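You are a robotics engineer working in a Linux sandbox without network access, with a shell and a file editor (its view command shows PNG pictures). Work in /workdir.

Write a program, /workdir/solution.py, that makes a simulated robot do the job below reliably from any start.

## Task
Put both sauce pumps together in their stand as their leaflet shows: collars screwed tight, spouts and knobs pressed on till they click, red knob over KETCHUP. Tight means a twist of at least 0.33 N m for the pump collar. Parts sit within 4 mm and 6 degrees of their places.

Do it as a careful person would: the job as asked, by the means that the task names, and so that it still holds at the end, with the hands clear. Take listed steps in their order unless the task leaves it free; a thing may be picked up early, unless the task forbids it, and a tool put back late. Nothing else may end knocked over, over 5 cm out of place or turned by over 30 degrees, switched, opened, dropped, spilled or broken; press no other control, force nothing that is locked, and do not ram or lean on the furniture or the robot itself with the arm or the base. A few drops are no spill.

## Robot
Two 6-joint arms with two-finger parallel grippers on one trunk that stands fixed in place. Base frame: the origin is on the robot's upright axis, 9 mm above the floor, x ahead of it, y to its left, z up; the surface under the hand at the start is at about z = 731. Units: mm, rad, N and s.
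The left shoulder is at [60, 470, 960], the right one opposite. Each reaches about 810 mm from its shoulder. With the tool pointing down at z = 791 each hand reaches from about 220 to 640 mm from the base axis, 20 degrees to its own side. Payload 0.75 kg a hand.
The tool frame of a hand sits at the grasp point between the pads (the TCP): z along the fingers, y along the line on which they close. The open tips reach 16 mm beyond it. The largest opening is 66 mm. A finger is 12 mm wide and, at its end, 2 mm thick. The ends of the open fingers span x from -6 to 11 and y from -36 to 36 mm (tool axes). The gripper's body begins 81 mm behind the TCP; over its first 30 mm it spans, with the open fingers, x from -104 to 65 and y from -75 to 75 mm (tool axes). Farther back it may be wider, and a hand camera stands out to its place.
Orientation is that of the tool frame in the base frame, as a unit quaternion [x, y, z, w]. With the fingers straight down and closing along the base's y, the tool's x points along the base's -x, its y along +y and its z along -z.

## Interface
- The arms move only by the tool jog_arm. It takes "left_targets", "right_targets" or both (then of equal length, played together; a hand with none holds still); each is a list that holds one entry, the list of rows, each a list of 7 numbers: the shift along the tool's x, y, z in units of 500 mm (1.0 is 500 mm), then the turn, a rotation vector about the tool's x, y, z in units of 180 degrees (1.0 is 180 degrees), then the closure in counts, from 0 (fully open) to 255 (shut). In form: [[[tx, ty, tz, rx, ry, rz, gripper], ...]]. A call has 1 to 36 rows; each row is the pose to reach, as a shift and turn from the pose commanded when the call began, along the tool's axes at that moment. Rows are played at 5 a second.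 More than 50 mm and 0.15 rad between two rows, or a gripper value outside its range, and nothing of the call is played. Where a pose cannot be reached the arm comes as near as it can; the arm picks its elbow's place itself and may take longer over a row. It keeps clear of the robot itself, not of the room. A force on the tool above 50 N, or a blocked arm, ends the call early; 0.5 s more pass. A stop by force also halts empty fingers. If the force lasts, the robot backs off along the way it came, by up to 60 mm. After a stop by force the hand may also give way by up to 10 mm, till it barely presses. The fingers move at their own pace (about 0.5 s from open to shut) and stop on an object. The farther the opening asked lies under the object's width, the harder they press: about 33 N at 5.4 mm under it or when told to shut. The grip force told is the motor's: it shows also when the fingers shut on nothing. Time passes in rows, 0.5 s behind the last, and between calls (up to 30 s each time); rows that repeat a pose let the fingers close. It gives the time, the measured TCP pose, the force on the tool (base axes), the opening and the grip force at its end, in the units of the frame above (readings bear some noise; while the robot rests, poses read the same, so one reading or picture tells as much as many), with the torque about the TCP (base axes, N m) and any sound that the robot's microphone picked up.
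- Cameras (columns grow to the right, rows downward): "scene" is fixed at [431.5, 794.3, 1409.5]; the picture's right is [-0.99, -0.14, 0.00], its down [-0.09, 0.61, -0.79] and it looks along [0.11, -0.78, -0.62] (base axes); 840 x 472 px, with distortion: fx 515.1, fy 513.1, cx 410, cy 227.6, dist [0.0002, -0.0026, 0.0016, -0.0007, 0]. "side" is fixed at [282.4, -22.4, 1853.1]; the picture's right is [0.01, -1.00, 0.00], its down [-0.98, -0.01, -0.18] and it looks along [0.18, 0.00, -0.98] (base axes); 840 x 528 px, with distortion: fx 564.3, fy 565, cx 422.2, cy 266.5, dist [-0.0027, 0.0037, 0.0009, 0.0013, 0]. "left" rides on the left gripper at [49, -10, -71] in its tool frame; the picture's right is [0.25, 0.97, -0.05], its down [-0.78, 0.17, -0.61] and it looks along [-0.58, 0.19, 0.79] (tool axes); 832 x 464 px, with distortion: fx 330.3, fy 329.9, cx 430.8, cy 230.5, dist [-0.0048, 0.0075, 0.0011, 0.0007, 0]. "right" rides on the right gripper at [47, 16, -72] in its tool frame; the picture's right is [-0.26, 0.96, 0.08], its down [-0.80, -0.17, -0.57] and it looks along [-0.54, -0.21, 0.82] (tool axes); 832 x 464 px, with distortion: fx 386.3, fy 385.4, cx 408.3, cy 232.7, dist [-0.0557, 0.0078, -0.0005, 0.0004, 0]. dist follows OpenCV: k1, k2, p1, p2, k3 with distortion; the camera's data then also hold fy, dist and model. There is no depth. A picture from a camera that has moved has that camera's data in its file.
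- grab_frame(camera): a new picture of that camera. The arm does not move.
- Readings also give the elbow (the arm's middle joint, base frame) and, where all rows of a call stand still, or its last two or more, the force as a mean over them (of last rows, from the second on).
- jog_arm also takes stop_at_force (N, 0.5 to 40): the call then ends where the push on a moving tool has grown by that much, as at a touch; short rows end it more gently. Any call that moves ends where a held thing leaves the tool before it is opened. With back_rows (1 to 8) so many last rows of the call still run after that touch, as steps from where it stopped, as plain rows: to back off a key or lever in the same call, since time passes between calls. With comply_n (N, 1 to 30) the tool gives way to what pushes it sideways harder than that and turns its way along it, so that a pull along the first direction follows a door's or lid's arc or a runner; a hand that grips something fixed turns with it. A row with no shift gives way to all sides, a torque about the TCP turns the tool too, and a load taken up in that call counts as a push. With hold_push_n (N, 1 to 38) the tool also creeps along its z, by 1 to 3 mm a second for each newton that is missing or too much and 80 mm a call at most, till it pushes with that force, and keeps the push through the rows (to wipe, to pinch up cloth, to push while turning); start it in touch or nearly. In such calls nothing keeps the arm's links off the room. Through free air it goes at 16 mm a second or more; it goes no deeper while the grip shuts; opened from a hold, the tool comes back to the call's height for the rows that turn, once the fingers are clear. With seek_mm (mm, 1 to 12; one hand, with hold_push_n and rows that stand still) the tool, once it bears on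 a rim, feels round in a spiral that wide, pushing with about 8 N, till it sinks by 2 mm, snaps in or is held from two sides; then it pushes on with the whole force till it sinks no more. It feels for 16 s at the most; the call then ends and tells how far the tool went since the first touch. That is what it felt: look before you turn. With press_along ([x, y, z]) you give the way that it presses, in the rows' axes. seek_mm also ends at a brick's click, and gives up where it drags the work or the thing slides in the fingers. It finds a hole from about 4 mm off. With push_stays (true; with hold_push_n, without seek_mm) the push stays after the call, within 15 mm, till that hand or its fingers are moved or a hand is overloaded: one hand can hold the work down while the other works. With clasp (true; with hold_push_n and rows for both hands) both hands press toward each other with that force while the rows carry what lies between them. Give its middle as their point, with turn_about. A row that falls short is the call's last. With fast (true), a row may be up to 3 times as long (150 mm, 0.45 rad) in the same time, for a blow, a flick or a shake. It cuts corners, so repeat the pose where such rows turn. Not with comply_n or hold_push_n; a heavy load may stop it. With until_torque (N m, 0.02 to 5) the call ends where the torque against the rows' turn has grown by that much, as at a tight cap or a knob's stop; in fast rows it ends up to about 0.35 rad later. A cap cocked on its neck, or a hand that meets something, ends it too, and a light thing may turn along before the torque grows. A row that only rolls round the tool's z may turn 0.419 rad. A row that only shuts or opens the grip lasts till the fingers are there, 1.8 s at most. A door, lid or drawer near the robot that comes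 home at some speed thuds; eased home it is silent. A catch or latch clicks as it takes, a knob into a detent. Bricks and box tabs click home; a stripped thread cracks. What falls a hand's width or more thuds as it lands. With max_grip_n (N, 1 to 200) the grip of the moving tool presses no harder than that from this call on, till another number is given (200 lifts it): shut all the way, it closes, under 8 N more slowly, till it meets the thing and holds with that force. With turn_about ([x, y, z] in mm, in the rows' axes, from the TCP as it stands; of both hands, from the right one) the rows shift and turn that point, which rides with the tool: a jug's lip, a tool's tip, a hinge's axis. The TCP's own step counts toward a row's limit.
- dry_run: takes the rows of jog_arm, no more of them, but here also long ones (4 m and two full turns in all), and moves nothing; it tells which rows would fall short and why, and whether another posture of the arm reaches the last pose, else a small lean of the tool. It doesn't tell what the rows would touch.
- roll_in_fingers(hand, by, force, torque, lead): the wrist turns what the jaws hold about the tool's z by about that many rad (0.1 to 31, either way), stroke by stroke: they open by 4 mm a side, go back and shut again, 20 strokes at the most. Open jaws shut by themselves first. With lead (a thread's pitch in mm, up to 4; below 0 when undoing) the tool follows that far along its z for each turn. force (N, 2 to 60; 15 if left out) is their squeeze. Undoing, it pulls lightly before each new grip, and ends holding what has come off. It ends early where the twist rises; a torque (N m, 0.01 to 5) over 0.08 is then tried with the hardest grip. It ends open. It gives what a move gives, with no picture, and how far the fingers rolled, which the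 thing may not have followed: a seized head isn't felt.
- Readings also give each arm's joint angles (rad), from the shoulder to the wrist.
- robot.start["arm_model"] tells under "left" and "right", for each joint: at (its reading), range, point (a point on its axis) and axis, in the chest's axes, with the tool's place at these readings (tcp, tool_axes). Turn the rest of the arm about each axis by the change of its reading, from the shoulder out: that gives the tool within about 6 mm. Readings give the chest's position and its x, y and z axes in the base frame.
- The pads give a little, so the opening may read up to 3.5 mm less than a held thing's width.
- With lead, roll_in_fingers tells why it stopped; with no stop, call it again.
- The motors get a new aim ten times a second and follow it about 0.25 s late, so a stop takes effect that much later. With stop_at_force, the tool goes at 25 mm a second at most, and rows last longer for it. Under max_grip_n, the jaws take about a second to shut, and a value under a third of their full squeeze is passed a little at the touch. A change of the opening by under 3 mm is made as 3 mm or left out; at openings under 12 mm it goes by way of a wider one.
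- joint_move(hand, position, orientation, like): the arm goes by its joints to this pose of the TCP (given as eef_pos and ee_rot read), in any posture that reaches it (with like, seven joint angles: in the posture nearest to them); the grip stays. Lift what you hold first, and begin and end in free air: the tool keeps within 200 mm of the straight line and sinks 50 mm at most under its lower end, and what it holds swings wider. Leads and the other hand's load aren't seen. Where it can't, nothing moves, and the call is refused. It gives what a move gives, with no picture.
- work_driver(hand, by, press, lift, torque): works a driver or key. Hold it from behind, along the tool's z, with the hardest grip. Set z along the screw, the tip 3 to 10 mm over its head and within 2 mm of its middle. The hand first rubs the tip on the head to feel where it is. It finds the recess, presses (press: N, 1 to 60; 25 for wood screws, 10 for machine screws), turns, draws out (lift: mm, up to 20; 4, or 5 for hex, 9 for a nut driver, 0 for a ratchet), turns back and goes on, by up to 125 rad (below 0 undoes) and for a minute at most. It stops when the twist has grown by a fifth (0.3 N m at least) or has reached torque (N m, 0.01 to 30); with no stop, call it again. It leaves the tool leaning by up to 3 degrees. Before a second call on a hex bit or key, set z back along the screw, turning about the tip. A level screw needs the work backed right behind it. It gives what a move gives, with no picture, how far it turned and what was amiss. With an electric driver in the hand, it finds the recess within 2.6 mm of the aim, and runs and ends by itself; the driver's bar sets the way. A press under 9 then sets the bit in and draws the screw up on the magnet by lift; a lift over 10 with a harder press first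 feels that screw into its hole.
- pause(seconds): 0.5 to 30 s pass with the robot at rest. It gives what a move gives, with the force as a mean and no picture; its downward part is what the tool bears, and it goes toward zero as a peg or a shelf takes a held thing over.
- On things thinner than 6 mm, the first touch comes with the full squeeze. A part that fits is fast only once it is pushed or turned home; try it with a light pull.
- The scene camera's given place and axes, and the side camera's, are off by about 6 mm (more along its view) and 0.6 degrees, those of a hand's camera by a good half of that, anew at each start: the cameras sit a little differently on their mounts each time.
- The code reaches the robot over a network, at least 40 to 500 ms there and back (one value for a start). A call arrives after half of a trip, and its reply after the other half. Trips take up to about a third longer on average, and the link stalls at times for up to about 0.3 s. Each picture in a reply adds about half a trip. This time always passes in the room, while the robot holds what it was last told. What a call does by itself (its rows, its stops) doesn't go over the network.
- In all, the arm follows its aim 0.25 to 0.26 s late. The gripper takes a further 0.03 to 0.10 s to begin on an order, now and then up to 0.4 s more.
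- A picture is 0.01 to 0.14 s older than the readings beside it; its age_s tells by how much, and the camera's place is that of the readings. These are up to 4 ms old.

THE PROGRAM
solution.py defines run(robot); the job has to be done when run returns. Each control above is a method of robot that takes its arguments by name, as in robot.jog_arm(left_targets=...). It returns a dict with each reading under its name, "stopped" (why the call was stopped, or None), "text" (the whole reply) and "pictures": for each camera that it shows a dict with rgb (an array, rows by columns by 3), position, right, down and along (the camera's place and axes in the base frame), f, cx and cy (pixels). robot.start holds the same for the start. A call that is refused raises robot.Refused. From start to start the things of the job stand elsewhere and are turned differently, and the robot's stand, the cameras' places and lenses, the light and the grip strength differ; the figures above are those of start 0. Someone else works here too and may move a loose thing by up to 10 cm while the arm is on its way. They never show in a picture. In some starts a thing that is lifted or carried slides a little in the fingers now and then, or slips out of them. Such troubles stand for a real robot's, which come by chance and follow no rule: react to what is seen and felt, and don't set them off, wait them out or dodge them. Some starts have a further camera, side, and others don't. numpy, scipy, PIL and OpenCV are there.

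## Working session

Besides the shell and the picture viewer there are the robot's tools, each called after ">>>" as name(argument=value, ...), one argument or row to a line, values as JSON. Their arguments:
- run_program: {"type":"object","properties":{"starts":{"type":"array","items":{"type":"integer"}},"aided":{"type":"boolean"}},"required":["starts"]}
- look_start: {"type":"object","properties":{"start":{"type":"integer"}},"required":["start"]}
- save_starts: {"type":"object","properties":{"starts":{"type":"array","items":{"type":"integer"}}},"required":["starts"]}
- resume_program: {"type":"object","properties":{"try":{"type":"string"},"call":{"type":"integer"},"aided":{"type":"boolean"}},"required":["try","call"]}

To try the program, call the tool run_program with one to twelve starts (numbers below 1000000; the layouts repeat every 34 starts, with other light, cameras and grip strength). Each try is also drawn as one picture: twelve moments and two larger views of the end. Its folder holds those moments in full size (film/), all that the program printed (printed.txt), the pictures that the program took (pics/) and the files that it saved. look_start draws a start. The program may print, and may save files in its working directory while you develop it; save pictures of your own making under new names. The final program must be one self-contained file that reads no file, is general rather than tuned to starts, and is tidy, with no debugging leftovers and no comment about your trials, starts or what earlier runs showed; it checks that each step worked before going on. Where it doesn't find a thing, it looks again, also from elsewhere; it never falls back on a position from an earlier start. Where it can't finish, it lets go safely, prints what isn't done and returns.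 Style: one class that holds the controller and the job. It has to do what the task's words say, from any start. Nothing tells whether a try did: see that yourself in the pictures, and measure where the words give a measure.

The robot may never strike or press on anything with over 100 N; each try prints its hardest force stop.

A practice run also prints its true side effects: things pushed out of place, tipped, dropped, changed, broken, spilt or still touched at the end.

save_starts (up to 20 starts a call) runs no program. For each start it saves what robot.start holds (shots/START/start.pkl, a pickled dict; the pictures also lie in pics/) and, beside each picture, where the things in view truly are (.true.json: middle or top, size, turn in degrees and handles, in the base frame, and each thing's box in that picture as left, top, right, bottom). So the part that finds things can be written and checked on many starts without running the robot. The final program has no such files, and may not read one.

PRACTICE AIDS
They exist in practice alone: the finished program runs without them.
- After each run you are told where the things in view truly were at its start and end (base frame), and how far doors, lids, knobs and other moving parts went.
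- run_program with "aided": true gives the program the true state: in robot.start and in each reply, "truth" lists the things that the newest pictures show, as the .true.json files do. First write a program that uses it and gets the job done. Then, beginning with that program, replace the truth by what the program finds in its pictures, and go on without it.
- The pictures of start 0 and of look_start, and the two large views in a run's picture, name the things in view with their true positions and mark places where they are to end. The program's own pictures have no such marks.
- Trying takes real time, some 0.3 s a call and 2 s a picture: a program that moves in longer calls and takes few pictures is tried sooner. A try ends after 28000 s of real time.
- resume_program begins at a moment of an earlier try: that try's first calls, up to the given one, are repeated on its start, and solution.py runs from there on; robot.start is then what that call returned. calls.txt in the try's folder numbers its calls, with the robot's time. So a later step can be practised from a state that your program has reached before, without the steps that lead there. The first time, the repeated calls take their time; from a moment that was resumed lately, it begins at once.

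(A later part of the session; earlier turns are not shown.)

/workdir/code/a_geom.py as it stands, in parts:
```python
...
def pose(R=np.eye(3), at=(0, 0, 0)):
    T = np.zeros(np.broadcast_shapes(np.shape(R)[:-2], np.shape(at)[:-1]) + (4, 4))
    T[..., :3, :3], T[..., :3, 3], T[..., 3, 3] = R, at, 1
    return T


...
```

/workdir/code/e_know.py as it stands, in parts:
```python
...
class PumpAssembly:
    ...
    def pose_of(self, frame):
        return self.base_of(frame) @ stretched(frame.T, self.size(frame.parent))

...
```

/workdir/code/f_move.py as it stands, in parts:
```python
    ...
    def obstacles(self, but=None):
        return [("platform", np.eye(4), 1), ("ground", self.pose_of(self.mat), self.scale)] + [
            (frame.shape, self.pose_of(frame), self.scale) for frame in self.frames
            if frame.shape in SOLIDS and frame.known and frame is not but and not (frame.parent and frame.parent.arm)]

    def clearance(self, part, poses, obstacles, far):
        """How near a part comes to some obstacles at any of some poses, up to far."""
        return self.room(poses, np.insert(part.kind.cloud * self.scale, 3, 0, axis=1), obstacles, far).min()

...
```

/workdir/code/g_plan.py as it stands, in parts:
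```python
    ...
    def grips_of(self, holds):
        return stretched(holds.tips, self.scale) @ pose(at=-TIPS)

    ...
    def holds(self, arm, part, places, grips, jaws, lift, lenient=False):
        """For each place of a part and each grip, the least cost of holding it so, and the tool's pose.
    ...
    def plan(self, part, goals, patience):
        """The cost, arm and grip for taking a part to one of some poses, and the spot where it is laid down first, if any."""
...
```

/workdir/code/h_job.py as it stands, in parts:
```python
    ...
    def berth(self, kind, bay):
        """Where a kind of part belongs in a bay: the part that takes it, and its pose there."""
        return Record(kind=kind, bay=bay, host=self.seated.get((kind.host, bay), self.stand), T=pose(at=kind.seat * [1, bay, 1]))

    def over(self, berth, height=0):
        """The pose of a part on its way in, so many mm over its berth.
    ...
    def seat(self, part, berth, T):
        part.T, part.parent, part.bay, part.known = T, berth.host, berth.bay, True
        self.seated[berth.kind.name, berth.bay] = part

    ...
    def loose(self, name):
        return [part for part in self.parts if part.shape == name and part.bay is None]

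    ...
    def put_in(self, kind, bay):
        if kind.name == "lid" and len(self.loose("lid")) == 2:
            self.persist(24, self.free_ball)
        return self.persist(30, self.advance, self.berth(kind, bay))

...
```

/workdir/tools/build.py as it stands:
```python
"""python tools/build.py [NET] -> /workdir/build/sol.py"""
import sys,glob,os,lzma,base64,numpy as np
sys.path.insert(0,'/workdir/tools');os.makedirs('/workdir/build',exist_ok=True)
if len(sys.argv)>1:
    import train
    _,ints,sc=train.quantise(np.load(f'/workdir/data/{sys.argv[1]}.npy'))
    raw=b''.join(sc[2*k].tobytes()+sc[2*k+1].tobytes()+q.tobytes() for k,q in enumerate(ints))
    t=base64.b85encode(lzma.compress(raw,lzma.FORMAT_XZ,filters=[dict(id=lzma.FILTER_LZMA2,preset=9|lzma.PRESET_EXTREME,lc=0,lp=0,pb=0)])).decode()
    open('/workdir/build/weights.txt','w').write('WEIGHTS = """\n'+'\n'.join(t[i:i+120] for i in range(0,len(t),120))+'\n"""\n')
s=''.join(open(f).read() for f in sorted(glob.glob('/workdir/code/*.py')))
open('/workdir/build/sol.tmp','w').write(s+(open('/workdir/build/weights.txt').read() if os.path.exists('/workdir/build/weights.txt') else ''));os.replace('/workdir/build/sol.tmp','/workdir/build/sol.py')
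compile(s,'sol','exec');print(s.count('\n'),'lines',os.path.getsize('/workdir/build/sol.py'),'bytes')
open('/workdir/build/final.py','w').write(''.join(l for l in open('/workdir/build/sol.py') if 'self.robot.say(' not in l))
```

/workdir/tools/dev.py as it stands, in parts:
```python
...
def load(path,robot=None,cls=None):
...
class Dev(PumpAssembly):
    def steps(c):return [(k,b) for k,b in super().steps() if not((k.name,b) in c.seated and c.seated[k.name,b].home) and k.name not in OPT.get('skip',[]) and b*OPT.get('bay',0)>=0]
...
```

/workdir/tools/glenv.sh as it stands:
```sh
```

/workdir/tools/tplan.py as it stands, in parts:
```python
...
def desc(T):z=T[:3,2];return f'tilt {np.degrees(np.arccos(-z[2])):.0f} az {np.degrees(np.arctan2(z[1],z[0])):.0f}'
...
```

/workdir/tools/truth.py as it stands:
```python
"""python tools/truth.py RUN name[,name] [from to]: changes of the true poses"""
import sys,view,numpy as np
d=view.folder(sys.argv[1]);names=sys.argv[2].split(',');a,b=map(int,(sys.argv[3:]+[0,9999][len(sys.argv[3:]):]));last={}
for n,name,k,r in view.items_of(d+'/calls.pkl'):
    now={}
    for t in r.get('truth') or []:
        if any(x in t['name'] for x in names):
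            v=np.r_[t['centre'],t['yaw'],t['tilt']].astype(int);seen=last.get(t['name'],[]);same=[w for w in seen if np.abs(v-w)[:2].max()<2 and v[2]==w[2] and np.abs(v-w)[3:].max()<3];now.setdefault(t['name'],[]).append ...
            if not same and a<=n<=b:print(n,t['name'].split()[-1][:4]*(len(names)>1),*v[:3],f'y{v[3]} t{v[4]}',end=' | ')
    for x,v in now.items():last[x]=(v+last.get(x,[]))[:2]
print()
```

```bash
cd /workdir && . tools/env.sh; cat tools/tmap.py; ls runs/029_start180/ | head -30; cat code/e_know.py | cut -c1-200
```

```text
"""python tools/tmap.py N kinds.. : share of random lying poses that can be planned"""
from tdry import *
rng=np.random.default_rng(1);N=int(sys.argv[1])
for name in sys.argv[2:]:
    bad=[];tot=0;t=time.time();costs=[]
    for n in (4,20,8):
        c=scene(n)
        for kind,b in c.steps():
            part=max(c.loose(kind.name),key=lambda p:p.T[1,3]*b)
            if kind.name==name:break
            be=c.berth(kind,b);c.seat(part,be,be.T)
        k=0
        while k<N:
            at=np.array([rng.uniform(-230,60),rng.uniform(-430,430),0]);at[2]=c.ground(at);r=rng.integers(len(kind.rests))
            if name in('spring','plunger','barrel'):r=1
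            if name=='spout':r%=2
            part.T=pose(about(Z,rng.uniform(0,7)),at)@kind.rests[r]
            if c.clearance(part,c.pose_of(part)[None],c.obstacles(part),5)<1:continue
            k+=1;tot+=1;goals=c.over(c.berth(kind,1 if at[1]>0 else -1),kind.drop)[None];p=c.plan(part,goals,4)
            if not np.isfinite(p.cost) and not c.hindrance(part,goals,p.cost):
                W=c.pose_of(part);bad.append(f'({at[0]:.0f},{at[1]:.0f})r{r}d{min(norm((W[:3,3]-a.shoulder)[:2]) for a in c.arms):.0f}')
    print(name,len(bad),'of',tot,f'{time.time()-t:.0f}s',*bad,flush=True)
calls.pkl
calls.txt
code.py.txt
film
film.png
looks.pkl
pics
printed.txt
solution.py
state_0022_pick.pkl
state_0022_put_in.pkl
state_0030_insert.pkl
state_0046_pick.pkl
state_0046_put_in.pkl
state_0055_insert.pkl
state_0076_pick.pkl
state_0076_put_in.pkl
state_0086_insert.pkl
state_0103_pick.pkl
state_0103_put_in.pkl
state_0111_insert.pkl
state_0131_pick.pkl
state_0131_put_in.pkl
state_0139_insert.pkl
state_0157_pick.pkl
state_0157_put_in.pkl
state_0165_set_down.pkl
state_0171_pick.pkl
state_0179_insert.pkl
state_0199_pick.pkl
# -------------------------------------------------------------------------------------------------- the job

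FAINT, PLAIN = .2, .45
HASTY, THOROUGH = 1, 14
TIGHT, VERY_TIGHT = .42, .6
PASSING, SLIDING = (.2, .2, .2, .6, .6, .6), (.6, 2.6, .6, .8, .25, .8)


class PumpAssembly:
    """Knows where things are, moves the arms and does the job.

    All that has a place is a frame in one tree: parts hang from the mat, from the part that they sit in or from a
    hand. One Kalman filter holds these frames, the common scale of the parts and the offsets of the joints.
    A step that goes wrong raises RuntimeError and is tried again from what is then seen.
    """

    def __init__(self, robot):
        self.robot, self.net, self.random = robot, load_net(), np.random.default_rng(0)
        self.frames, self.parts, self.views, self.arms, self.cameras, self.seated = [], [], [], [], {}, {}
        self.offsets, self.moves, self.clicks = np.r_[-.03, np.zeros(12)], 0, 0
        self.surveyed, self.troubled, self.wanted = False, False, None
        self.P = np.diag(np.r_[.04, np.tile([.6, .5, .6, 1.7, 1.7, 4], 2) * DEG] ** 2)
        self.mat = self.add_frame(None, np.eye(4), np.zeros(6), "mat")
        self.stand = self.add_part(STAND, (0, 0, .2, .7, .7, 0))
        self.landmarks = [self.mat] + [self.add_frame(self.mat, np.eye(4), (0, 0, 0, 1.5, 1.5, 0), f"holder{number}")
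                                       for number in range(len(HOLDERS))]
        self.add_frame(self.mat, pose(about(Y, .52), (165, 0, 0)), shape="leaflets")
        for number, hand in enumerate(HANDS):
            self.arms.append(Record(hand=hand, shoulder=np.array([60., 470 * SIDE[hand], 960]), opening=WIDE_OPEN,
                                    slot=slice(1 + 6 * number, 7 + 6 * number), trim=np.zeros(6),
                                    parked=np.array([-.1 * SIDE[hand], -.45, 1.95, 0, 1.25, 0]), aim=None,
                                    in_step=False, held=None, squeeze=FULL_SQUEEZE, last_opening=WIDE_OPEN))
        self.note(robot.start)
        for arm, other in zip(self.arms, self.arms[::-1]):
            arm.other, arm.last_seen = other, arm.reading
            arm.tool = self.add_frame(None, np.eye(4), PASSING, arm=arm)
            arm.fingers = [self.add_frame(arm.tool, np.eye(4), shape="finger") for _ in range(2)]
            arm.mount = inverse(arm.reading) @ camera_pose(robot.start["pictures"][arm.hand])
            self.cameras[arm.hand] = self.add_frame(arm.tool, arm.mount, (.35, .35, .35, 3, 3, 4))
        for name, picture in robot.start["pictures"].items():
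            if name not in HANDS:
                self.cameras[name] = self.add_frame(None, camera_pose(picture), (.5, .5, .5, 7, 7, 7))

    # ------------------------------------------------------------------------------------- where things are

    @property
    def scale(self):
        return np.exp(self.offsets[0])

    def add_frame(self, parent, T, spread=None, shape=None, arm=None):
        frame = Record(parent=parent, T=T, shape=shape, arm=arm, slot=None, known=True, number=len(self.frames),
                       scales=shape not in (None, "finger"))
        self.frames.append(frame)
        if spread is not None:
            frame.slot, self.P = slice(len(self.P), len(self.P) + 6), np.pad(self.P, (0, 6))
            self.loosen(frame, spread)
        return frame

    def add_part(self, kind, spread):
        part = self.add_frame(self.mat, np.eye(4), spread, kind.name)
        vars(part).update(kind=kind, known=kind is STAND, bay=None, fit=None, doubted=False, home=False,
                          picks=0, misses=0, missed=[], shunned=0, red=.3)
        self.parts.append(part)
        return part

    def blur(self, frame, spread):
        """Makes a frame more unsure by a spread (degrees, mm); a held part turns about the grip."""
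        root = np.diag(np.multiply(spread, [DEG] * 3 + [1] * 3))
        if frame.scales and frame.parent and frame.parent.arm:
            root[3:, :3] = skew(TIPS / 2 - frame.T[:3, 3]) @ root[:3, :3]
        self.P[frame.slot, frame.slot] += root @ root.T

    def loosen(self, frame, spread, keep=0.):
        """Makes a frame as unsure as the spread says, keeping a share of what was known."""
        self.P[frame.slot] *= keep
        self.P[:, frame.slot] *= keep
        self.blur(frame, np.multiply(spread, np.sqrt(1 - keep ** 2)))

    def size(self, frame):
        return self.scale if frame and frame.scales else 1

    def angles(self, arm):
        return arm.q + self.offsets[arm.slot]

    def base_of(self, frame):
        if frame.parent:
            return self.pose_of(frame.parent)
        return links(frame.arm.shoulder, self.angles(frame.arm))[3] if frame.arm else np.eye(4)

    def pose_of(self, frame):
        return self.base_of(frame) @ stretched(frame.T, self.size(frame.parent))

    def in_world(self, frame, T):
        return self.pose_of(frame) @ stretched(T, self.size(frame))

    def in_frame(self, frame, W):
        return stretched(inverse(self.pose_of(frame)) @ W, 1 / self.size(frame))

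    def hang(self, part, parent, spread):
        part.T, part.parent = self.in_frame(parent, self.pose_of(part)), parent
        self.loosen(part, spread)

    def twists(self, frame):
        """How a frame turns and shifts, about the origin, with each of the filter's unknowns."""
        J, base = self.twists(frame.parent) if frame.parent else np.zeros((6, len(self.P))), self.base_of(frame)
        R, shift = base[:3, :3], base[:3, :3] @ frame.T[:3, 3] * self.size(frame.parent)
        if frame.arm:
            J[:, frame.arm.slot] = joint_twists(frame.arm.shoulder, self.angles(frame.arm))
        if frame.parent and frame.parent.scales:
            J[3:, 0] += shift
        if frame.slot:
            J[:, frame.slot] = np.block([[R, 0 * R], [skew(base[:3, 3] + shift) @ R, R * self.size(frame.parent)]])
        return J

    def belief(self):
        return self.offsets, [frame.T for frame in self.frames], self.P.copy()

    def believe(self, belief, step=None):
        self.offsets, poses, self.P = belief[0], belief[1], belief[2].copy()
        for frame, T in zip(self.frames, poses):
            frame.T = nudged(T, step[frame.slot]) if frame.slot and step is not None else T
        if step is not None:
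            self.offsets = self.offsets + step[:len(self.offsets)]

    # ---------------------------------------------------------------------------------------------- looking

    def in_sight(self, view):
        """The frames that a view may show, and their meshes and poses in its camera."""
        to_camera, frames, items = inverse(self.pose_of(view.camera)), [], []
        for frame in self.frames:
            if frame.shape and frame.known and (view.moves == self.moves or not frame.parent or not frame.parent.arm):
                shape, M = MESHES[frame.shape], scaled(to_camera @ self.pose_of(frame), self.size(frame))
                middle = apply(M, shape.middle)
                if (np.abs(middle[:2]) < middle[2] * view.centre * 1.1 / view.focal + 1.7 * shape.radius).all():
                    frames.append(frame)
                    items.append((shape, M))
        return frames, items

    def fit(self, views, wanted, shaken=False):
        """Fits all that is unsure to the outlines of some frames; gives (points matched, points due) for each.

        The sides of a long part count only as far as its ends match too.
        """
        start, step, numbers = self.belief(), np.zeros(len(self.P)), {frame.number for frame in wanted}
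        if shaken:
            step = self.random.multivariate_normal(step, self.P, check_valid="ignore", method="eigh")
            self.believe(start, step)
        for cooling in .55 ** np.arange(12):
            H, g, widest, tally = np.zeros_like(self.P), np.zeros_like(step), 0, np.zeros((len(self.frames), 4))
            for view in views:
                frames, items = self.in_sight(view)
                which = [k for k, frame in enumerate(frames) if frame.number in numbers
                         and (frame.shape != "finger" or frame.parent is view.camera.parent)]
                edge, C = outline(items, view.focal, 9, which), self.pose_of(view.camera)
                slope = np.c_[edge.normal, -(edge.normal * edge.P[:, :2]).sum(1) / edge.P[:, 2]] @ C[:3, :3].T
                zoom = view.focal / edge.P[:, 2]
                rows = np.c_[np.cross(apply(C, edge.P), slope), slope] * zoom[:, None]
                spread, moves, camera = np.zeros(len(rows)), {}, self.twists(view.camera)
                for k in np.unique(edge.item):
                    A, own = self.twists(frames[k]) - camera, edge.item == k
                    A[3:, 0] -= C[:3, :3] @ items[k][1][:3, 3] * frames[k].scales
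                    spread[own], moves[k] = np.sqrt(np.abs((rows[own] @ (A @ self.P @ A.T) * rows[own]).sum(1))), A
                spread, grain = np.minimum(spread, 25) * cooling, np.hypot(.6, .2 * zoom)
                offset, trust, hidden = edge_offsets(view, edge, 2.5 * spread + 4 * grain)
                weight = trust / (1 + (offset / (1.5 * grain + 1.2 * spread)) ** 2) ** 2 / (grain ** 2 + spread ** 2 / 10)
                for k, A in moves.items():
                    own = edge.item == k
                    terms = np.c_[rows[own], offset[own], grain[own]]
                    S = terms.T @ (terms * weight[own, None]) * 25 / (25 + own.sum())
                    S -= np.outer(S[7], S[7]) / (S[7, 7] + 6)
                    H, g = H + A.T @ S[:6, :6] @ A, g + A.T @ S[:6, 6]
                    marks, M = own & ~hidden & [(trust > 0) & (np.abs(offset) < 2 * grain), own], items[k][1]
                    ends = (np.abs((edge.P - M[:3, 3]) @ M[:3, 1]) > 90 * self.scale ** 2) & (frames[k].shape in LONG)
                    tally[frames[k].number] += np.r_[marks, marks & ends].sum(1)
                    widest = max(widest, np.median(spread[own] / grain[own]))
            P = np.linalg.solve(np.eye(len(H)) + self.P @ H, self.P)
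            step = P @ (g + H @ step)
            self.believe(start, step)
            if widest < .6 and cooling < 1:
                break
        self.P, (matched, due, ends_matched, ends_due) = (P + P.T) / 2, tally.T
        return np.c_[np.minimum(matched, 2.5 * due * (ends_matched + 1) / (ends_due + 1)), due]

    def take_in(self, pictures):
        """Corrects what is known by new pictures, and notes which parts do not show where they should."""
        views = [develop(self.net, picture) for picture in pictures.values()]
        for view, name in zip(views, pictures):
            view.camera, view.moves = self.cameras[name], self.moves
        wanted, fingers = self.landmarks + self.parts, []
        for arm in self.arms:
            if arm.hand in pictures:
                self.note_pose(arm, camera_pose(pictures[arm.hand]) @ inverse(arm.mount), arm.q)
            keep, arm.last_seen = np.exp(-span(arm.last_seen, arm.reading) / 150), arm.reading
            arm.tool.T = nudged(np.eye(4), gap(np.eye(4), arm.tool.T) * keep)
            self.loosen(arm.tool, PASSING, keep)
            for finger, side in zip(arm.fingers, (np.eye(4), MIRROR)):
                finger.T = side @ pose(at=Y * arm.width / 2)
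            fingers += arm.fingers * (not self.surveyed)
        start, tries = self.belief(), []
        while len(tries) < (2 if self.surveyed else 12) and not any(found.quality > .62 for found in tries):
            matched, due = self.fit(views, wanted + fingers, bool(tries)).T
            quality = sum(matched[frame.number] for frame in wanted) / (sum(due[frame.number] for frame in wanted) + 10)
            tries.append(Record(quality=quality, belief=self.belief(), matched=matched, due=due))
            self.believe(start)
        best = max(tries, key=lambda found: found.quality)
        for part in self.parts:
            part.fit = best.matched[part.number] / best.due[part.number] if best.due[part.number] >= 20 else None
        amiss = [part.number for part in self.parts if part.fit is not None and part.fit < .3]
        if amiss and self.surveyed:
            self.fit(views, [frame for frame in wanted if frame.number not in amiss])
        elif best.quality > .4 or self.surveyed:
            self.believe(best.belief)
        else:
            return 0
        for view in views:
            view.camera = Record(parent=self.mat, T=self.in_frame(self.mat, self.pose_of(view.camera)), slot=None,
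                                 arm=None)
        self.views = self.views[-11:] + views
        return best.quality

    def pictures(self, *cameras):
        return {name: self.listen(self.robot.grab_frame(camera=name))["pictures"][name] for name in cameras}

    def look(self, *cameras):
        """Takes pictures in; a loose part that does not show at its place is followed if it plainly stands nearby."""
        self.take_in(self.pictures(*cameras))
        for part in self.parts * self.surveyed:
            if part.parent is self.mat and part.bay is None and part.fit is not None:
                was, belief, part.doubted = part.T, self.belief(), part.fit < FAINT
                if part.doubted and self.find(part, self.views[-len(cameras):], HASTY) > PLAIN and part.flat:
                    part.doubted = norm((part.T - was)[:3, 3]) > 150
                if part.doubted:
                    self.believe(belief)
                    part.known, part.fit = True, 0

    def inspect(self, part, *cameras):
        """Looks at a part and tells whether it may be there; where it shows badly, poses farther off are tried."""
        def score(poses):
            return likeness(part.kind, self.in_frame(self.mat, self.in_world(part.parent, poses)), views)

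        self.look(*cameras)
        views, loose = self.views[-len(cameras):], part.parent is self.mat
        if part.fit is not None and part.fit < PLAIN:
            tries, former = [(part.fit, self.belief())], score(part.T)
            self.loosen(part, (2.5, 12, 2.5, 5, 1, 5) if part.parent.arm else (5, 5, 8, 4, 4, 1 if loose else 4))
            start = self.belief()
            poses = nudged(part.T, 1.5 * self.random.multivariate_normal(np.zeros(6), self.P[part.slot, part.slot], 1000))
            slides = np.outer(range(-100, 101, 20) if part.shape in LONG else [0], Y)
            for part.T in [*part.T @ pose(at=slides), *poses[np.argsort(-score(poses))[:4]]]:
                matched, due = self.fit(views, [part])[part.number]
                if matched > max(PLAIN, part.fit + .15) * (due + 5) and score(part.T) > former - .1:
                    tries.append((matched / (due + 5), self.belief()))
                self.believe(start)
            part.fit, best = max(tries, key=lambda found: found[0])
            self.believe(best)
        return part.fit is None or part.fit > FAINT or not loose and score(part.T) > .3

    def ground(self, points, margin=0):
        """The height of the mat or the table under points of the mat's frame."""
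        return np.where((np.abs(points[..., :2] + (19.9, 0)) + margin < (159.9, 410.2)).all(-1), 0, TABLE_Z)

    def unexplained(self, kind, view):
        """A view without those labels of a kind of part that known parts explain, and with the depth of what is built."""
        worth, labels, C, (frames, items) = kind.worth, view.labels.copy(), view.camera.T, self.in_sight(view)
        rows, columns = np.nonzero(worth[labels] > .5)
        rays, taken = rays_through(view, rows, columns), np.zeros_like(labels)
        landing = apply(C, rays * -C[2, 3] / np.minimum(rays @ C[2, :3], -.01)[:, None])
        taken[rows, columns] = cast([item for item in items if worth[item[0].labels].max() > .5], rays)[1]
        taken = (cv2.dilate(taken, np.ones((9, 9)))[rows, columns] > 0) | (np.abs(landing[:, :2] + (40, 0)) > (350, 620)).any(1)
        labels[rows[taken], columns[taken]] = BEYOND
        border = cv2.morphologyEx(labels, cv2.MORPH_GRADIENT, np.ones((5, 5)))[rows, columns] > 0
        hints = self.random.permutation(np.flatnonzero(border & ~taken))[::2][:40]
        pieces = np.searchsorted(kind.pieces, ALIKE[labels[rows[hints], columns[hints]]])
        sights = np.c_[0 * rays + C[:3, 3], rays @ C[:3, :3].T, labels[rows, columns]][~taken]
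        grid = np.mgrid[4:labels.shape[0]:8, 4:labels.shape[1]:8]
        built = [item for frame, item in zip(frames, items) if frame is self.stand or getattr(frame, "bay", None) is not None]
        coarse = cast(built, rays_through(view, *grid.reshape(2, -1)))[0].reshape(grid[0].shape).astype("f")
        depth = np.where(worth[labels] > .5, *(
            cv2.resize(grown(coarse, None), labels.shape[::-1], interpolation=cv2.INTER_NEAREST)
            for grown in (cv2.dilate, cv2.erode)))
        labels[np.isin(labels, STAND.shape.labels) & (worth[labels] < 0)] = L.room
        return Record(**{**vars(view), "labels": labels, "depth": depth}, sights=sights, hints=rays[hints, :2], pieces=pieces)

    def scatter(self, kind, sights, count):
        """Random poses of a kind of part, each on a line of sight that shows its label; the first ones rest on the ground."""
        origin, ray, label = np.split(self.random.choice(sights, count), [3, 6], axis=1)
        leans = self.random.normal(size=(count, 3)) * self.random.choice([.15, .4, 1.5], (count, 1))
        leans[:1200] = 0
        poses = pose(turn(leans) @ about(Z, self.random.uniform(0, 2 * np.pi, count))) @ self.random.choice(kind.rests, count)
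        poses = shifted(poses, -apply(poses, kind.corners.reshape(-1, 3))[..., 2:].min(1) * Z)
        dot = kind.dots[(self.random.random((count, len(kind.dots))) + (kind.names == label)).argmax(1)]
        dot, fall = (poses @ pose(at=dot))[:, :3, 3], np.minimum(ray[:, 2:], -.02)
        level = np.where(np.arange(count) < 900, self.ground(origin + ray * (dot - origin)[:, 2:] / fall),
                         TABLE_Z + 140 * self.random.random(count) ** 2)
        return shifted(poses, origin + ray * (level[:, None] + (dot - origin)[:, 2:]) / fall - dot)

    def guesses(self, kind, views, effort=THOROUGH):
        """Place by place, likely poses (in the mat's frame) of a kind of part among the pixels that nothing known explains."""
        def score(poses):
            points = apply(poses, kind.corners.reshape(-1, 3)[::3])
            rests = np.interp((points[..., 2] - self.ground(points)).min(1), [-30, -2, 3, 20],
                              [-1, 0, 0, -.4 if kind.name == "ball" else -.05])
            return likeness(kind, poses, views) + coverage(kind, poses, views) + rests * len(views)

        def climb(poses):
            for size in .7 ** np.arange(9):
                steps = self.random.normal(0, size, (len(poses), 16, 6)) * np.repeat([.25, 1 + kind.shape.radius / 9], 3)
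                steps[:, 0], steps[:, 2::2] = 0, steps[:, 2::2] * [.2, .2, 1, 1, 1, .2]
                tries = nudged(poses[:, None] @ middle, steps) @ inverse(middle)
                scores = score(tries.reshape(-1, 4, 4)).reshape(len(poses), -1)
                poses = tries[np.arange(len(poses)), scores.argmax(1)][np.argsort(-scores.max(1))]
                poses = distinct(kind, poses, .3, int(5 + 14 * effort * size ** 2))
            return poses

        views, effort = [self.unexplained(kind, view) for view in views], max(round(effort / len(views)), 1)
        sights, middle = np.concatenate([view.sights for view in views]), pose(at=kind.dots.mean(0))
        if len(sights) < 12:
            return
        berths = [self.berth(kind, bay) for bay in kind.bays]
        poses = np.r_[self.scatter(kind, sights, 1500 * effort),
                      [self.in_frame(self.mat, self.in_world(berth.host, berth.T)) for berth in berths]]
        poses, turned = poses[np.argsort(-score(poses))], turned_round(kind, kind.rests)
        quarters = (middle @ pose(Rotation.create_group("O").as_matrix()) @ inverse(middle))[:24 * (effort > 1)]
        for _ in range(4):
            best = climb(distinct(kind, poses[:99 * effort], .4, 12 * effort))
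            foot = ((best[0] - turned) @ middle)[:, :3, 3] * [1, 1, 0] + apply(best[0], kind.shape.V)[:, 2].min() * Z
            near = climb(np.r_[shifted(turned, foot), best, best[0] @ quarters])
            scores = score(near)
            yield near[scores > max(.9 * scores[0], .3)]
            poses = poses[np.argsort(norm(((poses - best[0]) @ middle)[:, :2, 3]) < 50, kind="stable")]

    def find(self, part, views, effort=THOROUGH):
        """Seeks a part in some views, anywhere but in mid-air; tells how well it fits there.

        A hollow part has the same outline upside down, so that is believed only if it fits much better.
        """
        self.hang(part, self.mat, np.zeros(6))
        former, part.known, tries = [part.T] if part.known else [], False, [(0, part.T)]
        for poses in itertools.chain([former], self.guesses(part.kind, views, effort)):
            for part.T in poses:
                for _ in range(2):
                    part.known = True
                    self.loosen(part, (5, 5, 6, 3, 3, 2.5))
                    matched, due = self.fit(views, [part])[part.number]
                    lower = shifted(self.pose_of(part), np.outer([-4, -8, -12], Z))
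                    if matched > .3 * (due + 15) and self.clearance(part, lower, self.obstacles(part), 1) < 0:
                        tries.append((matched / (due + 15), part.T))
                    if not .15 < matched / (due + 15) < .75:
                        break
            part.known = False
            if max(found[0] for found in tries) > .6:
                break
        part.fit, part.T = max(tries, key=lambda found: found[0] - .18 * (found[1][2, 2] < -.5))
        part.known = bool(part.fit > 0)
        self.lay(part, 1.5)
        if part.known and part.kind.name == "knob":
            part.red = self.redness(part, L.knob)
        return part.fit

    def lay(self, part, slack):
        """Takes a loose part not to sink into the ground, and to rest flat on it if it nearly does."""
        kind, points = part.kind, apply(part.T, part.kind.shape.V)
        sunk = (self.ground(points, 6) - points[:, 2]).max()
        part.T, part.flat = shifted(part.T, max(sunk - 1.2 * (kind.name != "ball"), 0) * Z), False
        middle = apply(part.T, kind.shape.middle)
        if kind.name == "ball":
            part.T, part.flat = pose(at=middle - kind.shape.middle), sunk > -3
            return self.loosen(part, (0, 0, 0, slack, slack, 1))
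        if kind.turns == ROUND:
            part.T = part.T @ pose(about(Z, np.arctan2(part.T[2, 1], part.T[2, 0])))
        for up in kind.rests[:2, 2, :3] if kind.name == "spout" else [*kind.rests[:, 2, :3], -Z]:
            flat = swung(part.T, aligning(part.T[:3, :3] @ up, Z), middle)
            air, rocking = apply(flat, kind.shape.V)[:, 2].min() - self.ground(middle), .3 if abs(up[2]) > .99 else 1
            if part.T[2, :3] @ up > .9 and span(flat, part.T, max(kind.shape.radius, 40)) < 3.5 and abs(air) < 3:
                part.T, part.flat = shifted(flat, -air * Z), True
                return self.loosen(part, (rocking, rocking, slack, slack, slack, .5))
        return self.loosen(part, (2.5, 2.5, 1.5 * slack, slack, slack, 1))

    def redness(self, frame, label, side=0):
        """How red the pixels with a label are on a frame, or on its one side."""
        colours = [np.zeros((0, 3))]
        for view in self.views:
            rows, columns = np.nonzero(view.labels == label)
            rays, M = rays_through(view, rows, columns), inverse(self.in_frame(frame, self.pose_of(view.camera)))
            depth, _, owner = cast([(MESHES[frame.shape], M)], rays)
            colours.append(view.rgb[rows, columns][(owner == 0) & (apply(inverse(M), rays * depth[:, None])[:, 1] * side >= 0)])
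        red, green, _ = np.concatenate(colours).T
        return np.median((red - green) / (red + green + 1)) if len(red) else 0
```

```bash
cd /workdir && . tools/env.sh; ls runs/029_start180/state_* | tail -22 | xargs -n1 basename | tr '\n' ' '; cat > /tmp/m.py <<'E'
from dev import *
import tplan,sys
f=sorted(glob.glob('runs/029_start180/state_*put_in.pkl'))[-1];c=load(f)
b=c.loose('ball')[0];print(f,b.T[:3,3],c.scale,c.pose_of(b)[:3,3],c.landmarks[1].T[:3,3]);b.missed=[];b.shunned=0
T0=b.T.copy();k=b.kind
def cost():
    r=[c.holds(a,b,c.pose_of(b)[None],c.grips_of(k.holds),k.holds.jaws,35) for a in c.arms[:1]]
    co=r[0][0][0]+k.holds.costs;return co.min()
print('     ',*[f'{y:4d}' for y in range(130,215,7)])
for x in range(-60,71,8):
    row=[]
    for y in range(130,215,7):
        b.T=pose(at=(x,y,0));row.append('   .' if c.clearance(b,c.pose_of(b)[None]@pose(at=3*Z),c.obstacles(b),5)<0 else f'{cost():4.0f}')
    print(f'{x:4d}:',*row)
E
python /tmp/m.py
```

```text
state_0319_seek.pkl state_0326_pick.pkl state_0334_recover.pkl state_0336_seek.pkl state_0342_pick.pkl state_0349_recover.pkl state_0351_seek.pkl state_0357_pick.pkl state_0363_recover.pkl state_0365_seek.pkl state_0371_pick.pkl state_0377_recover.pkl state_0379_seek.pkl state_0385_pick.pkl state_0391_recover.pkl state_0393_seek.pkl state_0399_pick.pkl state_0405_recover.pkl state_0407_seek.pkl state_0413_pick.pkl state_0419_recover.pkl state_0423_end.pkl runs/029_start180/state_0279_put_in.pkl [ -0.9 159.9   0.3] 0.9580618401984198 [599.8 156.7 755.2] [0.6 0.2 0. ]
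       130  137  144  151  158  165  172  179  186  193  200  207  214
 -60:    4    4    6   11    .    .    .    .    .    .    .    .    5
 -52:    5    6   10  inf    .    .    .    .    .    .    .    .    5
 -44:    5    6   17  inf  inf    .    .    .    .    .    .   10    6
 -36:    5    6   13  inf    .    .    .    .    .    .  inf    8    5
 -28:    5    6   10    .    .    .    .    .    .    .   14    7    4
 -20:    5    5  inf    .    .    .    .    .    .    .    .    5    4
 -12:    5    5    5    .    .    .    .    .    .    .    5    4    3
  -4:    6    6    8   12    .    .    .    .    .    .    6    5    4
   4:    6    6    7    8  inf    .    .    .  inf   10    6    5    5
  12:    6    6    6    7    7  inf   14  inf   10    6    4    4    4
  20:    6    6    6    6    6    7    7    8    6    4    4    4    3
  28:    7    6    5    5    4    5    4    5    4    4    4    4    3
  36:    7    5    4    4    4    4    4    4    4    4    4    3    3
  44:    7    5    5    4    4    4    4    4    4    4    4    3    3
  52:    7    5    5    4    4    4    4    4    4    4    4    4    4
  60:    8    5    5    5    4    4    4    4    4    4    4    4    4
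  68:    8    6    5    5    5    4    4    4    4    4    4    4    4
```

```bash
cd /workdir && . tools/env.sh; cat > /tmp/m.py <<'E'
from dev import *
import tplan,sys
f=sorted(glob.glob('runs/029_start180/state_*end.pkl'))[-1];c=load(f)
for kind,b in c.steps():
    if (kind.name,b) in c.seated:continue
    if kind.name=='spout':break
    part=max(c.loose(kind.name),key=lambda p:p.T[1,3]*b);be=c.berth(kind,b);c.seat(part,be,be.T)
for p in c.loose('spout'):
    p.missed=[];p.shunned=0
    print(p.T.round(2),p.flat,p.fit,p.known,c.pose_of(p)[:3,3])
    k=p.kind;g,o=c.grips_of(k.holds),k.holds.jaws
    for arm in c.arms:
        co,T=c.holds(arm,p,c.pose_of(p)[None],g,o,35);print(arm.hand,np.isfinite(co).sum(),co.min(),tplan.desc(T[0,co.argmin()]))
    for b in (1,-1):
        pl=c.plan(p,c.over(c.berth(k,b),k.drop)[None],4);print(b,pl.cost)
E
python /tmp/m.py; grep -i "spout" runs/029_start180/printed.txt | head; python tools/truth.py 029_180 spout 0 30 | head -5
```

```text
[[   0.4    0.     0.9  -81. ]
 [   0.9   -0.1   -0.4 -342.6]
 [   0.1    1.    -0.1   10.5]
 [   0.     0.     0.     1. ]] True None True [ 527.3 -325.7  765. ]
left 0 inf tilt 86 az -113
right 50 2.922086785758946 tilt 5 az 110
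1 19.86333438964863
-1 21.611317027672083
[[  -1.    -0.1    0.1 -191.4]
 [   0.1   -0.1    1.   363.9]
 [  -0.1    1.     0.1   -1.6]
 [   0.     0.     0.     1. ]] False None True [415.5 350.2 753.7]
left 6 5.4712141888603005 tilt 5 az 54
right 0 inf tilt 93 az -3
1 13.702535153194825
-1 18.606607752747095
Not done: ball, spring, spring, plunger, plunger, collar, collar, knob, knob, spout, spout
1  456 374 758 y64 t82 | 
```

```bash
cd /workdir && . tools/env.sh; python tools/build.py; (mock_ 0 2 5 8 > /tmp/m1.txt &  mock_ 11 14 16 19 > /tmp/m2.txt; wait); cat /tmp/m1.txt /tmp/m2.txt; cat solution.py; cat tools/dev.py | cut -c1-260
```

```text
2205 lines 680970 bytes
0: lost spout OK calls 361 time 970 plans | picks 21 hindr 
2: alone:ball alone:spring alone:spout OK calls 388 time 984 plans pan:16 | picks 24 hindr 
5: alone:ball alone:spout OK calls 377 time 975 plans | picks 23 hindr 
8: alone:spout OK calls 390 time 1048 plans spout:20 | picks 23 hindr 
11: lost pan grate spout spout alone:spout OK calls 385 time 1022 plans pan:17 spout:19 | picks 23 hindr 
14: lost spout alone:spout OK calls 376 time 1007 plans spout:20 | picks 23 hindr 
16: lost spout alone:push OK calls 348 time 918 plans | picks 21 hindr 
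19: alone:spout OK calls 378 time 986 plans | picks 22 hindr 
import sys
sys.path[:0] = ['/workdir/tools']


def run(robot):
    import dev
    dev.run(robot)
"""Development wrapper: logs calls, looks and states. Options in /workdir/dev.json."""
import sys,os,json,pickle,gzip,time,glob,traceback,shutil,functools,numpy as np
sys.path[:0]=['/workdir/build']
import sol
from sol import *
np.set_printoptions(precision=1,suppress=True,linewidth=170)
def desc(T):z=T[:3,2];return f'{T[:3,3]} t{np.degrees(np.arccos(np.clip(-z[2],-1,1))):.0f} a{np.degrees(np.arctan2(z[1],z[0])):.0f}'
def pdesc(T):return f'{T[:3,3]} tilt {np.degrees(np.arccos(np.clip(T[2,2],-1,1))):.1f} yaw {np.degrees(heading(T)):.1f}'
def short(v):
    if isinstance(v,Record):
        if hasattr(v,'hand'):return v.hand
        if hasattr(v,'kind'):return f'{v.kind.name}#{getattr(v,"number",v.bay)}'
        if hasattr(v,'name'):return v.name
        if hasattr(v,'number'):return str(v.shape)
        return '{'+' '.join(f'{k}={short(x)}' for k,x in vars(v).items())+'}'
    if isinstance(v,np.ndarray):return desc(v) if v.shape==(4,4) else str(v) if v.size<8 else f'arr{v.shape}'
    if isinstance(v,(tuple,list)):return '('+','.join(short(x) for x in v[:6])+')'
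    if isinstance(v,dict):return ','.join(map(str,v))
    if isinstance(v,float):return f'{v:.2f}'
    return str(v)
def save(c,path):
    d={k:v for k,v in vars(c).items() if k not in('robot','net')}
    d['views']=[Record(**{**vars(v),'depth':None}) for v in c.views]
    with gzip.open(path,'wb',1) as f:pickle.dump(d,f)
def load(path,robot=None,cls=None):
    c=object.__new__(cls or PumpAssembly);vars(c).update(pickle.load(gzip.open(path)));c.robot=robot;c.net=sol.load_net()
    if not hasattr(c,'mat'):
        c.mat,c.stand=c.frames[:2];c.mat.shape,c.stand.shape='mat','stand';c.stand.T=np.eye(4);c.landmarks.pop(1);c.stand.kind,c.stand.bay,c.stand.fit=STAND,None,None;c.parts.insert(0,c.stand);c.surveyed=True;c.clicks=0
        for p in c.seated.values():
            if p.parent is c.mat:p.parent=c.stand
            if p.kind.name in('ball','spring'):p.T=pose(at=KINDS[p.kind.name].seat)
        for a in c.arms:a.squeeze=200;a.last_opening=a.opening
    if not hasattr(c,'moves'):
        c.moves=0
        for v in c.views:v.moves=-1
    for v in c.views:v.depth=np.broadcast_to(1e4,v.labels.shape)
    for a in c.arms:
        if hasattr(a,"release"):a.jaws=np.array([[a.release[0],getattr(a,"grasp",0)]])
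    if not hasattr(c,'troubled'):c.troubled=False;c.wanted=c.arms[0].held or c.arms[1].held
    for p in c.parts:
        if not hasattr(p,"flat"):p.flat=True
        if not hasattr(p,"shunned"):p.shunned=0
        if not hasattr(p,"missed"):p.missed=[]
        if not hasattr(p,"red"):p.red=.3
        if not hasattr(p,'misses'):p.misses=0;p.doubted=False
        p.kind=KINDS.get(p.kind.name,STAND)
        if not hasattr(p,'home'):p.home=p.bay is not None;p.picks=p.turned=p.clicks=0
    return c
class Logged:
    def __init__(s,robot,n=0):s.r=robot;s.start=robot.start;s.n=n;s.t=robot.start.get('time',0);s.f=open('trace.txt','w',1);s.depth=0;s.log=open('calls.pkl','wb');s.looks=open('looks.pkl','wb');s.pic={};s.truth=None;s.mark=n;s.began=time.time();s.fits={}
    def say(s,*a):print(f'{s.n:4} {s.t:6.1f} '+' '*s.depth,*a,file=s.f)
    c=None;plan=None
    def drop(s,k):
        """opens the fingers during a carry, once for each entry of OPT drops"""
        arm=next((a for a in (s.c.arms if s.c else []) if a.held and a.hand+'_targets' in k),None)
        if not arm or arm.opening or arm.held.shape not in OPT.get('drops',[]):return False
        if s.plan is None or s.plan[0] is not arm.held:s.plan=[arm.held,np.random.randint(*OPT.get('rows',(4,42)))]
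        rows=k[arm.hand+'_targets'][0];at=s.plan[1];s.plan[1]-=len(rows)
        if at>=len(rows) or at>29:return False
        at=max(at,0);rows=(rows+rows[-1:]*3)[:at+3];g=int(max(255-255*(arm.width+12)/66,0))
        k[arm.hand+'_targets']=[rows[:at]+[r[:6]+[g] for r in rows[at:]]+rows[-1:]*4];OPT['drops'].remove(arm.held.shape);s.plan=None;return True
    def __getattr__(s,name):
        def call(**k):
            if s.n-s.mark>OPT.get('patience',130) or time.time()-s.began>60*OPT.get('minutes',70):raise SystemExit('dev limit')
            fake=name=='jog_arm' and s.drop(k)
            try:r=getattr(s.r,name)(**k)
            except s.r.Refused as e:s.say('REFUSED',name,e);raise
            if fake:r['stopped']='stopped: TEST DROP';s.mark=s.n
            s.n+=1;s.t=r.get('time',s.t)
            for cam in r.get('pictures') or {}:s.pic[cam]=s.n
            if r.get('truth'):s.truth=r['truth']
            pickle.dump((s.n,name,k,{a:b for a,b in r.items() if a!='pictures'}),s.log);s.log.flush()
            ex=[l for l in r['text'].split('\n') if 'ound' in l and 'round' not in l or 'heard' in l or 'microph' in l]
            if r.get('stopped') or ex:s.say('!!',r.get('stopped'),*ex)
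            return r
        return s.r.Refused if name=='Refused' else call
QUIET=set('''surround set_upright clearance unexplained scatter look_from get_clear loose blur neighbour in_the_way take onlookers point_ahead scale add_part listen add_frame loosen size angles base_of pose_of in_world in_frame hang twists belief believe in_si
 cruise trace room obstacles load apart routes grips_of crowding strain holds spots berth over stir check_grip grips_well advance check_held make_room run pictures persist steps seat pose_in fetch lower_in'''.split())
class Dev(PumpAssembly):
    def steps(c):return [(k,b) for k,b in super().steps() if not((k.name,b) in c.seated and c.seated[k.name,b].home) and k.name not in OPT.get('skip',[]) and b*OPT.get('bay',0)>=0]
    def persist(c,times,step,*a):return True if step==c.survey and c.surveyed else super().persist(times,step,*a)
    def onlookers(c,arm,*a):
        r=super().onlookers(arm,*a);m=[x for x in OPT.get('miss',[]) if arm.held and x[0]==arm.held.shape]
        if m:
            OPT['miss'].remove(m[0]);W=c.pose_of(arm.held);x=m[0][1:];c.check_held(arm,*r);c.close_in(arm,nudged(W,np.r_[0,0,x[3]*DEG,c.mat.T[:3,:3]@x[:3]])@inverse(arm.held.T))
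            c.open_to(arm,arm.width+12);c.robot.pause(seconds=.5);c.open_to(arm,0);c.robot.mark=c.robot.n;raise RuntimeError('TEST MISS')
        return r
    def take_in(c,pictures,*a,**k):
        t=time.process_time();r=super().take_in(pictures,*a,**k);R=c.robot
        frames=[(f.shape,c.pose_of(f),c.size(f),getattr(f,'fit',None),f.number,bool(f.parent and f.parent.arm)) for f in c.frames if f.shape and f.known]
        for name,v in zip(pictures,c.views[-len(pictures):]):
            pickle.dump(dict(n=R.pic.get(name,0),name=name,pic={k:x for k,x in pictures[name].items() if k!='rgb'},labels=cv2.imencode('.png',v.labels)[1],C=c.pose_of(v.camera),frames=frames,truth=R.truth,
                             offsets=c.offsets,tools={a.hand:(c.pose_of(a.tool),float(a.width),c.angles(a)) for a in c.arms}),R.looks)
        R.looks.flush();R.fits={p.number:p.fit for p in c.parts};R.say('look',*pictures,f'stand {r:.2f}',' '.join(f'{p.kind.name[:3]}{p.number}:{p.fit:.2f}' for p in c.parts if p.fit is not None and (p.fit<.6 or p.parent.arm or p is getattr(c,'focus',None))),f
                              *[f'held {pdesc(c.pose_of(a.held))}' for a in c.arms if a.held]);return r
def traced(name):
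    f=getattr(PumpAssembly,name)
    def g(c,*a,**k):
        R=c.robot
        if name in OPT.get('keep',['put_in','insert','screw','seek','set_down','pick','push_home','recover']):
            vs=c.views;c.views=[Record(**{**vars(v),'rgb':None}) for v in vs] if c.seated else vs;save(c,f'state_{R.n:04}_{name}.pkl');c.views=vs
        if name=='approach':c.focus=a[1]
        if name in('put_in','screw','push_home'):
            R.mark=R.n;R.say('real',round((time.time()-R.began)/60,1))
            if name=='put_in' and a[0].name==OPT.get('until'):raise SystemExit('dev end')
        leaf=name in('glide','open_to','travel','hop','find','plan','choose','redness','inspect')
        if not leaf and name!='close_in':R.say(name,*map(short,a),*[f'{x}={short(y)}' for x,y in k.items()])
        R.depth+=1;t=time.process_time()
        try:r=f(c,*a,**k)
        except Exception as e:R.say('xx',name,repr(e)[:200]);raise
        finally:R.depth-=1
        t=time.process_time()-t;t=f'({t:.1f}s)' if t>.3 else ''
        if name=='glide':e=gap(a[1],c.pose_of(a[0].tool));R.say(name,a[0].hand,desc(a[1]),'err',e[3:],np.degrees(e[:3]),'F',a[0].force,'Mz',a[0].moment[2],'w',a[0].width,*map(short,k.values()))
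        elif name=='open_to':R.say(name,a[0].hand,short(float(a[1])),'->',a[0].width)
        elif name in('travel','hop'):R.say(name,a[0].hand,desc(c.pose_of(a[0].tool)),'err',gap(links(a[0].shoulder,a[1])[3],c.base_of(a[0].tool))[3:] if a[1:] else '',t)
        elif name=='find':R.say(name,short(a[0]),f'{a[0].fit:.2f}',pdesc(c.pose_of(a[0])),t)
        elif name=='inspect':
            if a[0].fit is not None and a[0].fit!=R.fits.get(a[0].number):R.say('refit',short(a[0]),f'{a[0].fit:.2f}',pdesc(c.pose_of(a[0])),t)
        elif leaf:R.say(name,*map(short,a),'->',short(r),t)
        elif r is not None and name not in('carry',) and not(name in('close_in','watch') and r):R.say(' ->',short(r))
        return r
    return g
OPT=json.load(open('/workdir/dev.json')) if os.path.exists('/workdir/dev.json') else {}
if '_start' in os.getcwd():OPT.update(OPT.get('per',{}).get(os.getcwd().split('_start')[1].split('_')[0],{}))
for n,f in vars(PumpAssembly).items():
    if callable(f) and n not in QUIET and n not in OPT.get('quiet',[]) and not n.startswith('_') and not isinstance(f,staticmethod):setattr(Dev,n,traced(n))
def run(robot):
    t0=time.process_time();open('code.py.txt','w').write(open('/workdir/build/sol.py').read().split('\nWEIGHTS = ')[0])
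    if robot.start.get('time',0)>0:
        here=os.getcwd().split('_start')[1].split('_')[0]
        path=[p for p in OPT['states'] if p.split('_start')[1].split('/')[0].split('_')[0]==here][0];R=Logged(robot,int(path.split('state_')[1][:4]));c=load('/workdir/runs/'+path,R,Dev)
    else:R=Logged(robot);c=Dev(R)
    R.c=c
    try:
        if OPT.get('script'):exec(open('/workdir/'+OPT['script']).read(),{**globals(),'c':c,'R':R})
        else:c.run()
    except SystemExit as e:R.say(e);print(e)
    except Exception:R.say(traceback.format_exc());print(traceback.format_exc()[-400:])
    save(c,f'state_{R.n:04}_end.pkl');print(f'calls {R.n} time {R.t:.0f} cpu {time.process_time()-t0:.0f} seated {len(c.seated)}')
```

```bash
cd /workdir && echo '{"minutes":130,"patience":220}' > dev.json; df -h /workdir | tail -1; du -sh runs
```

```text
/dev/vda        252G   31G   51G  38% /
9.8G	runs
```

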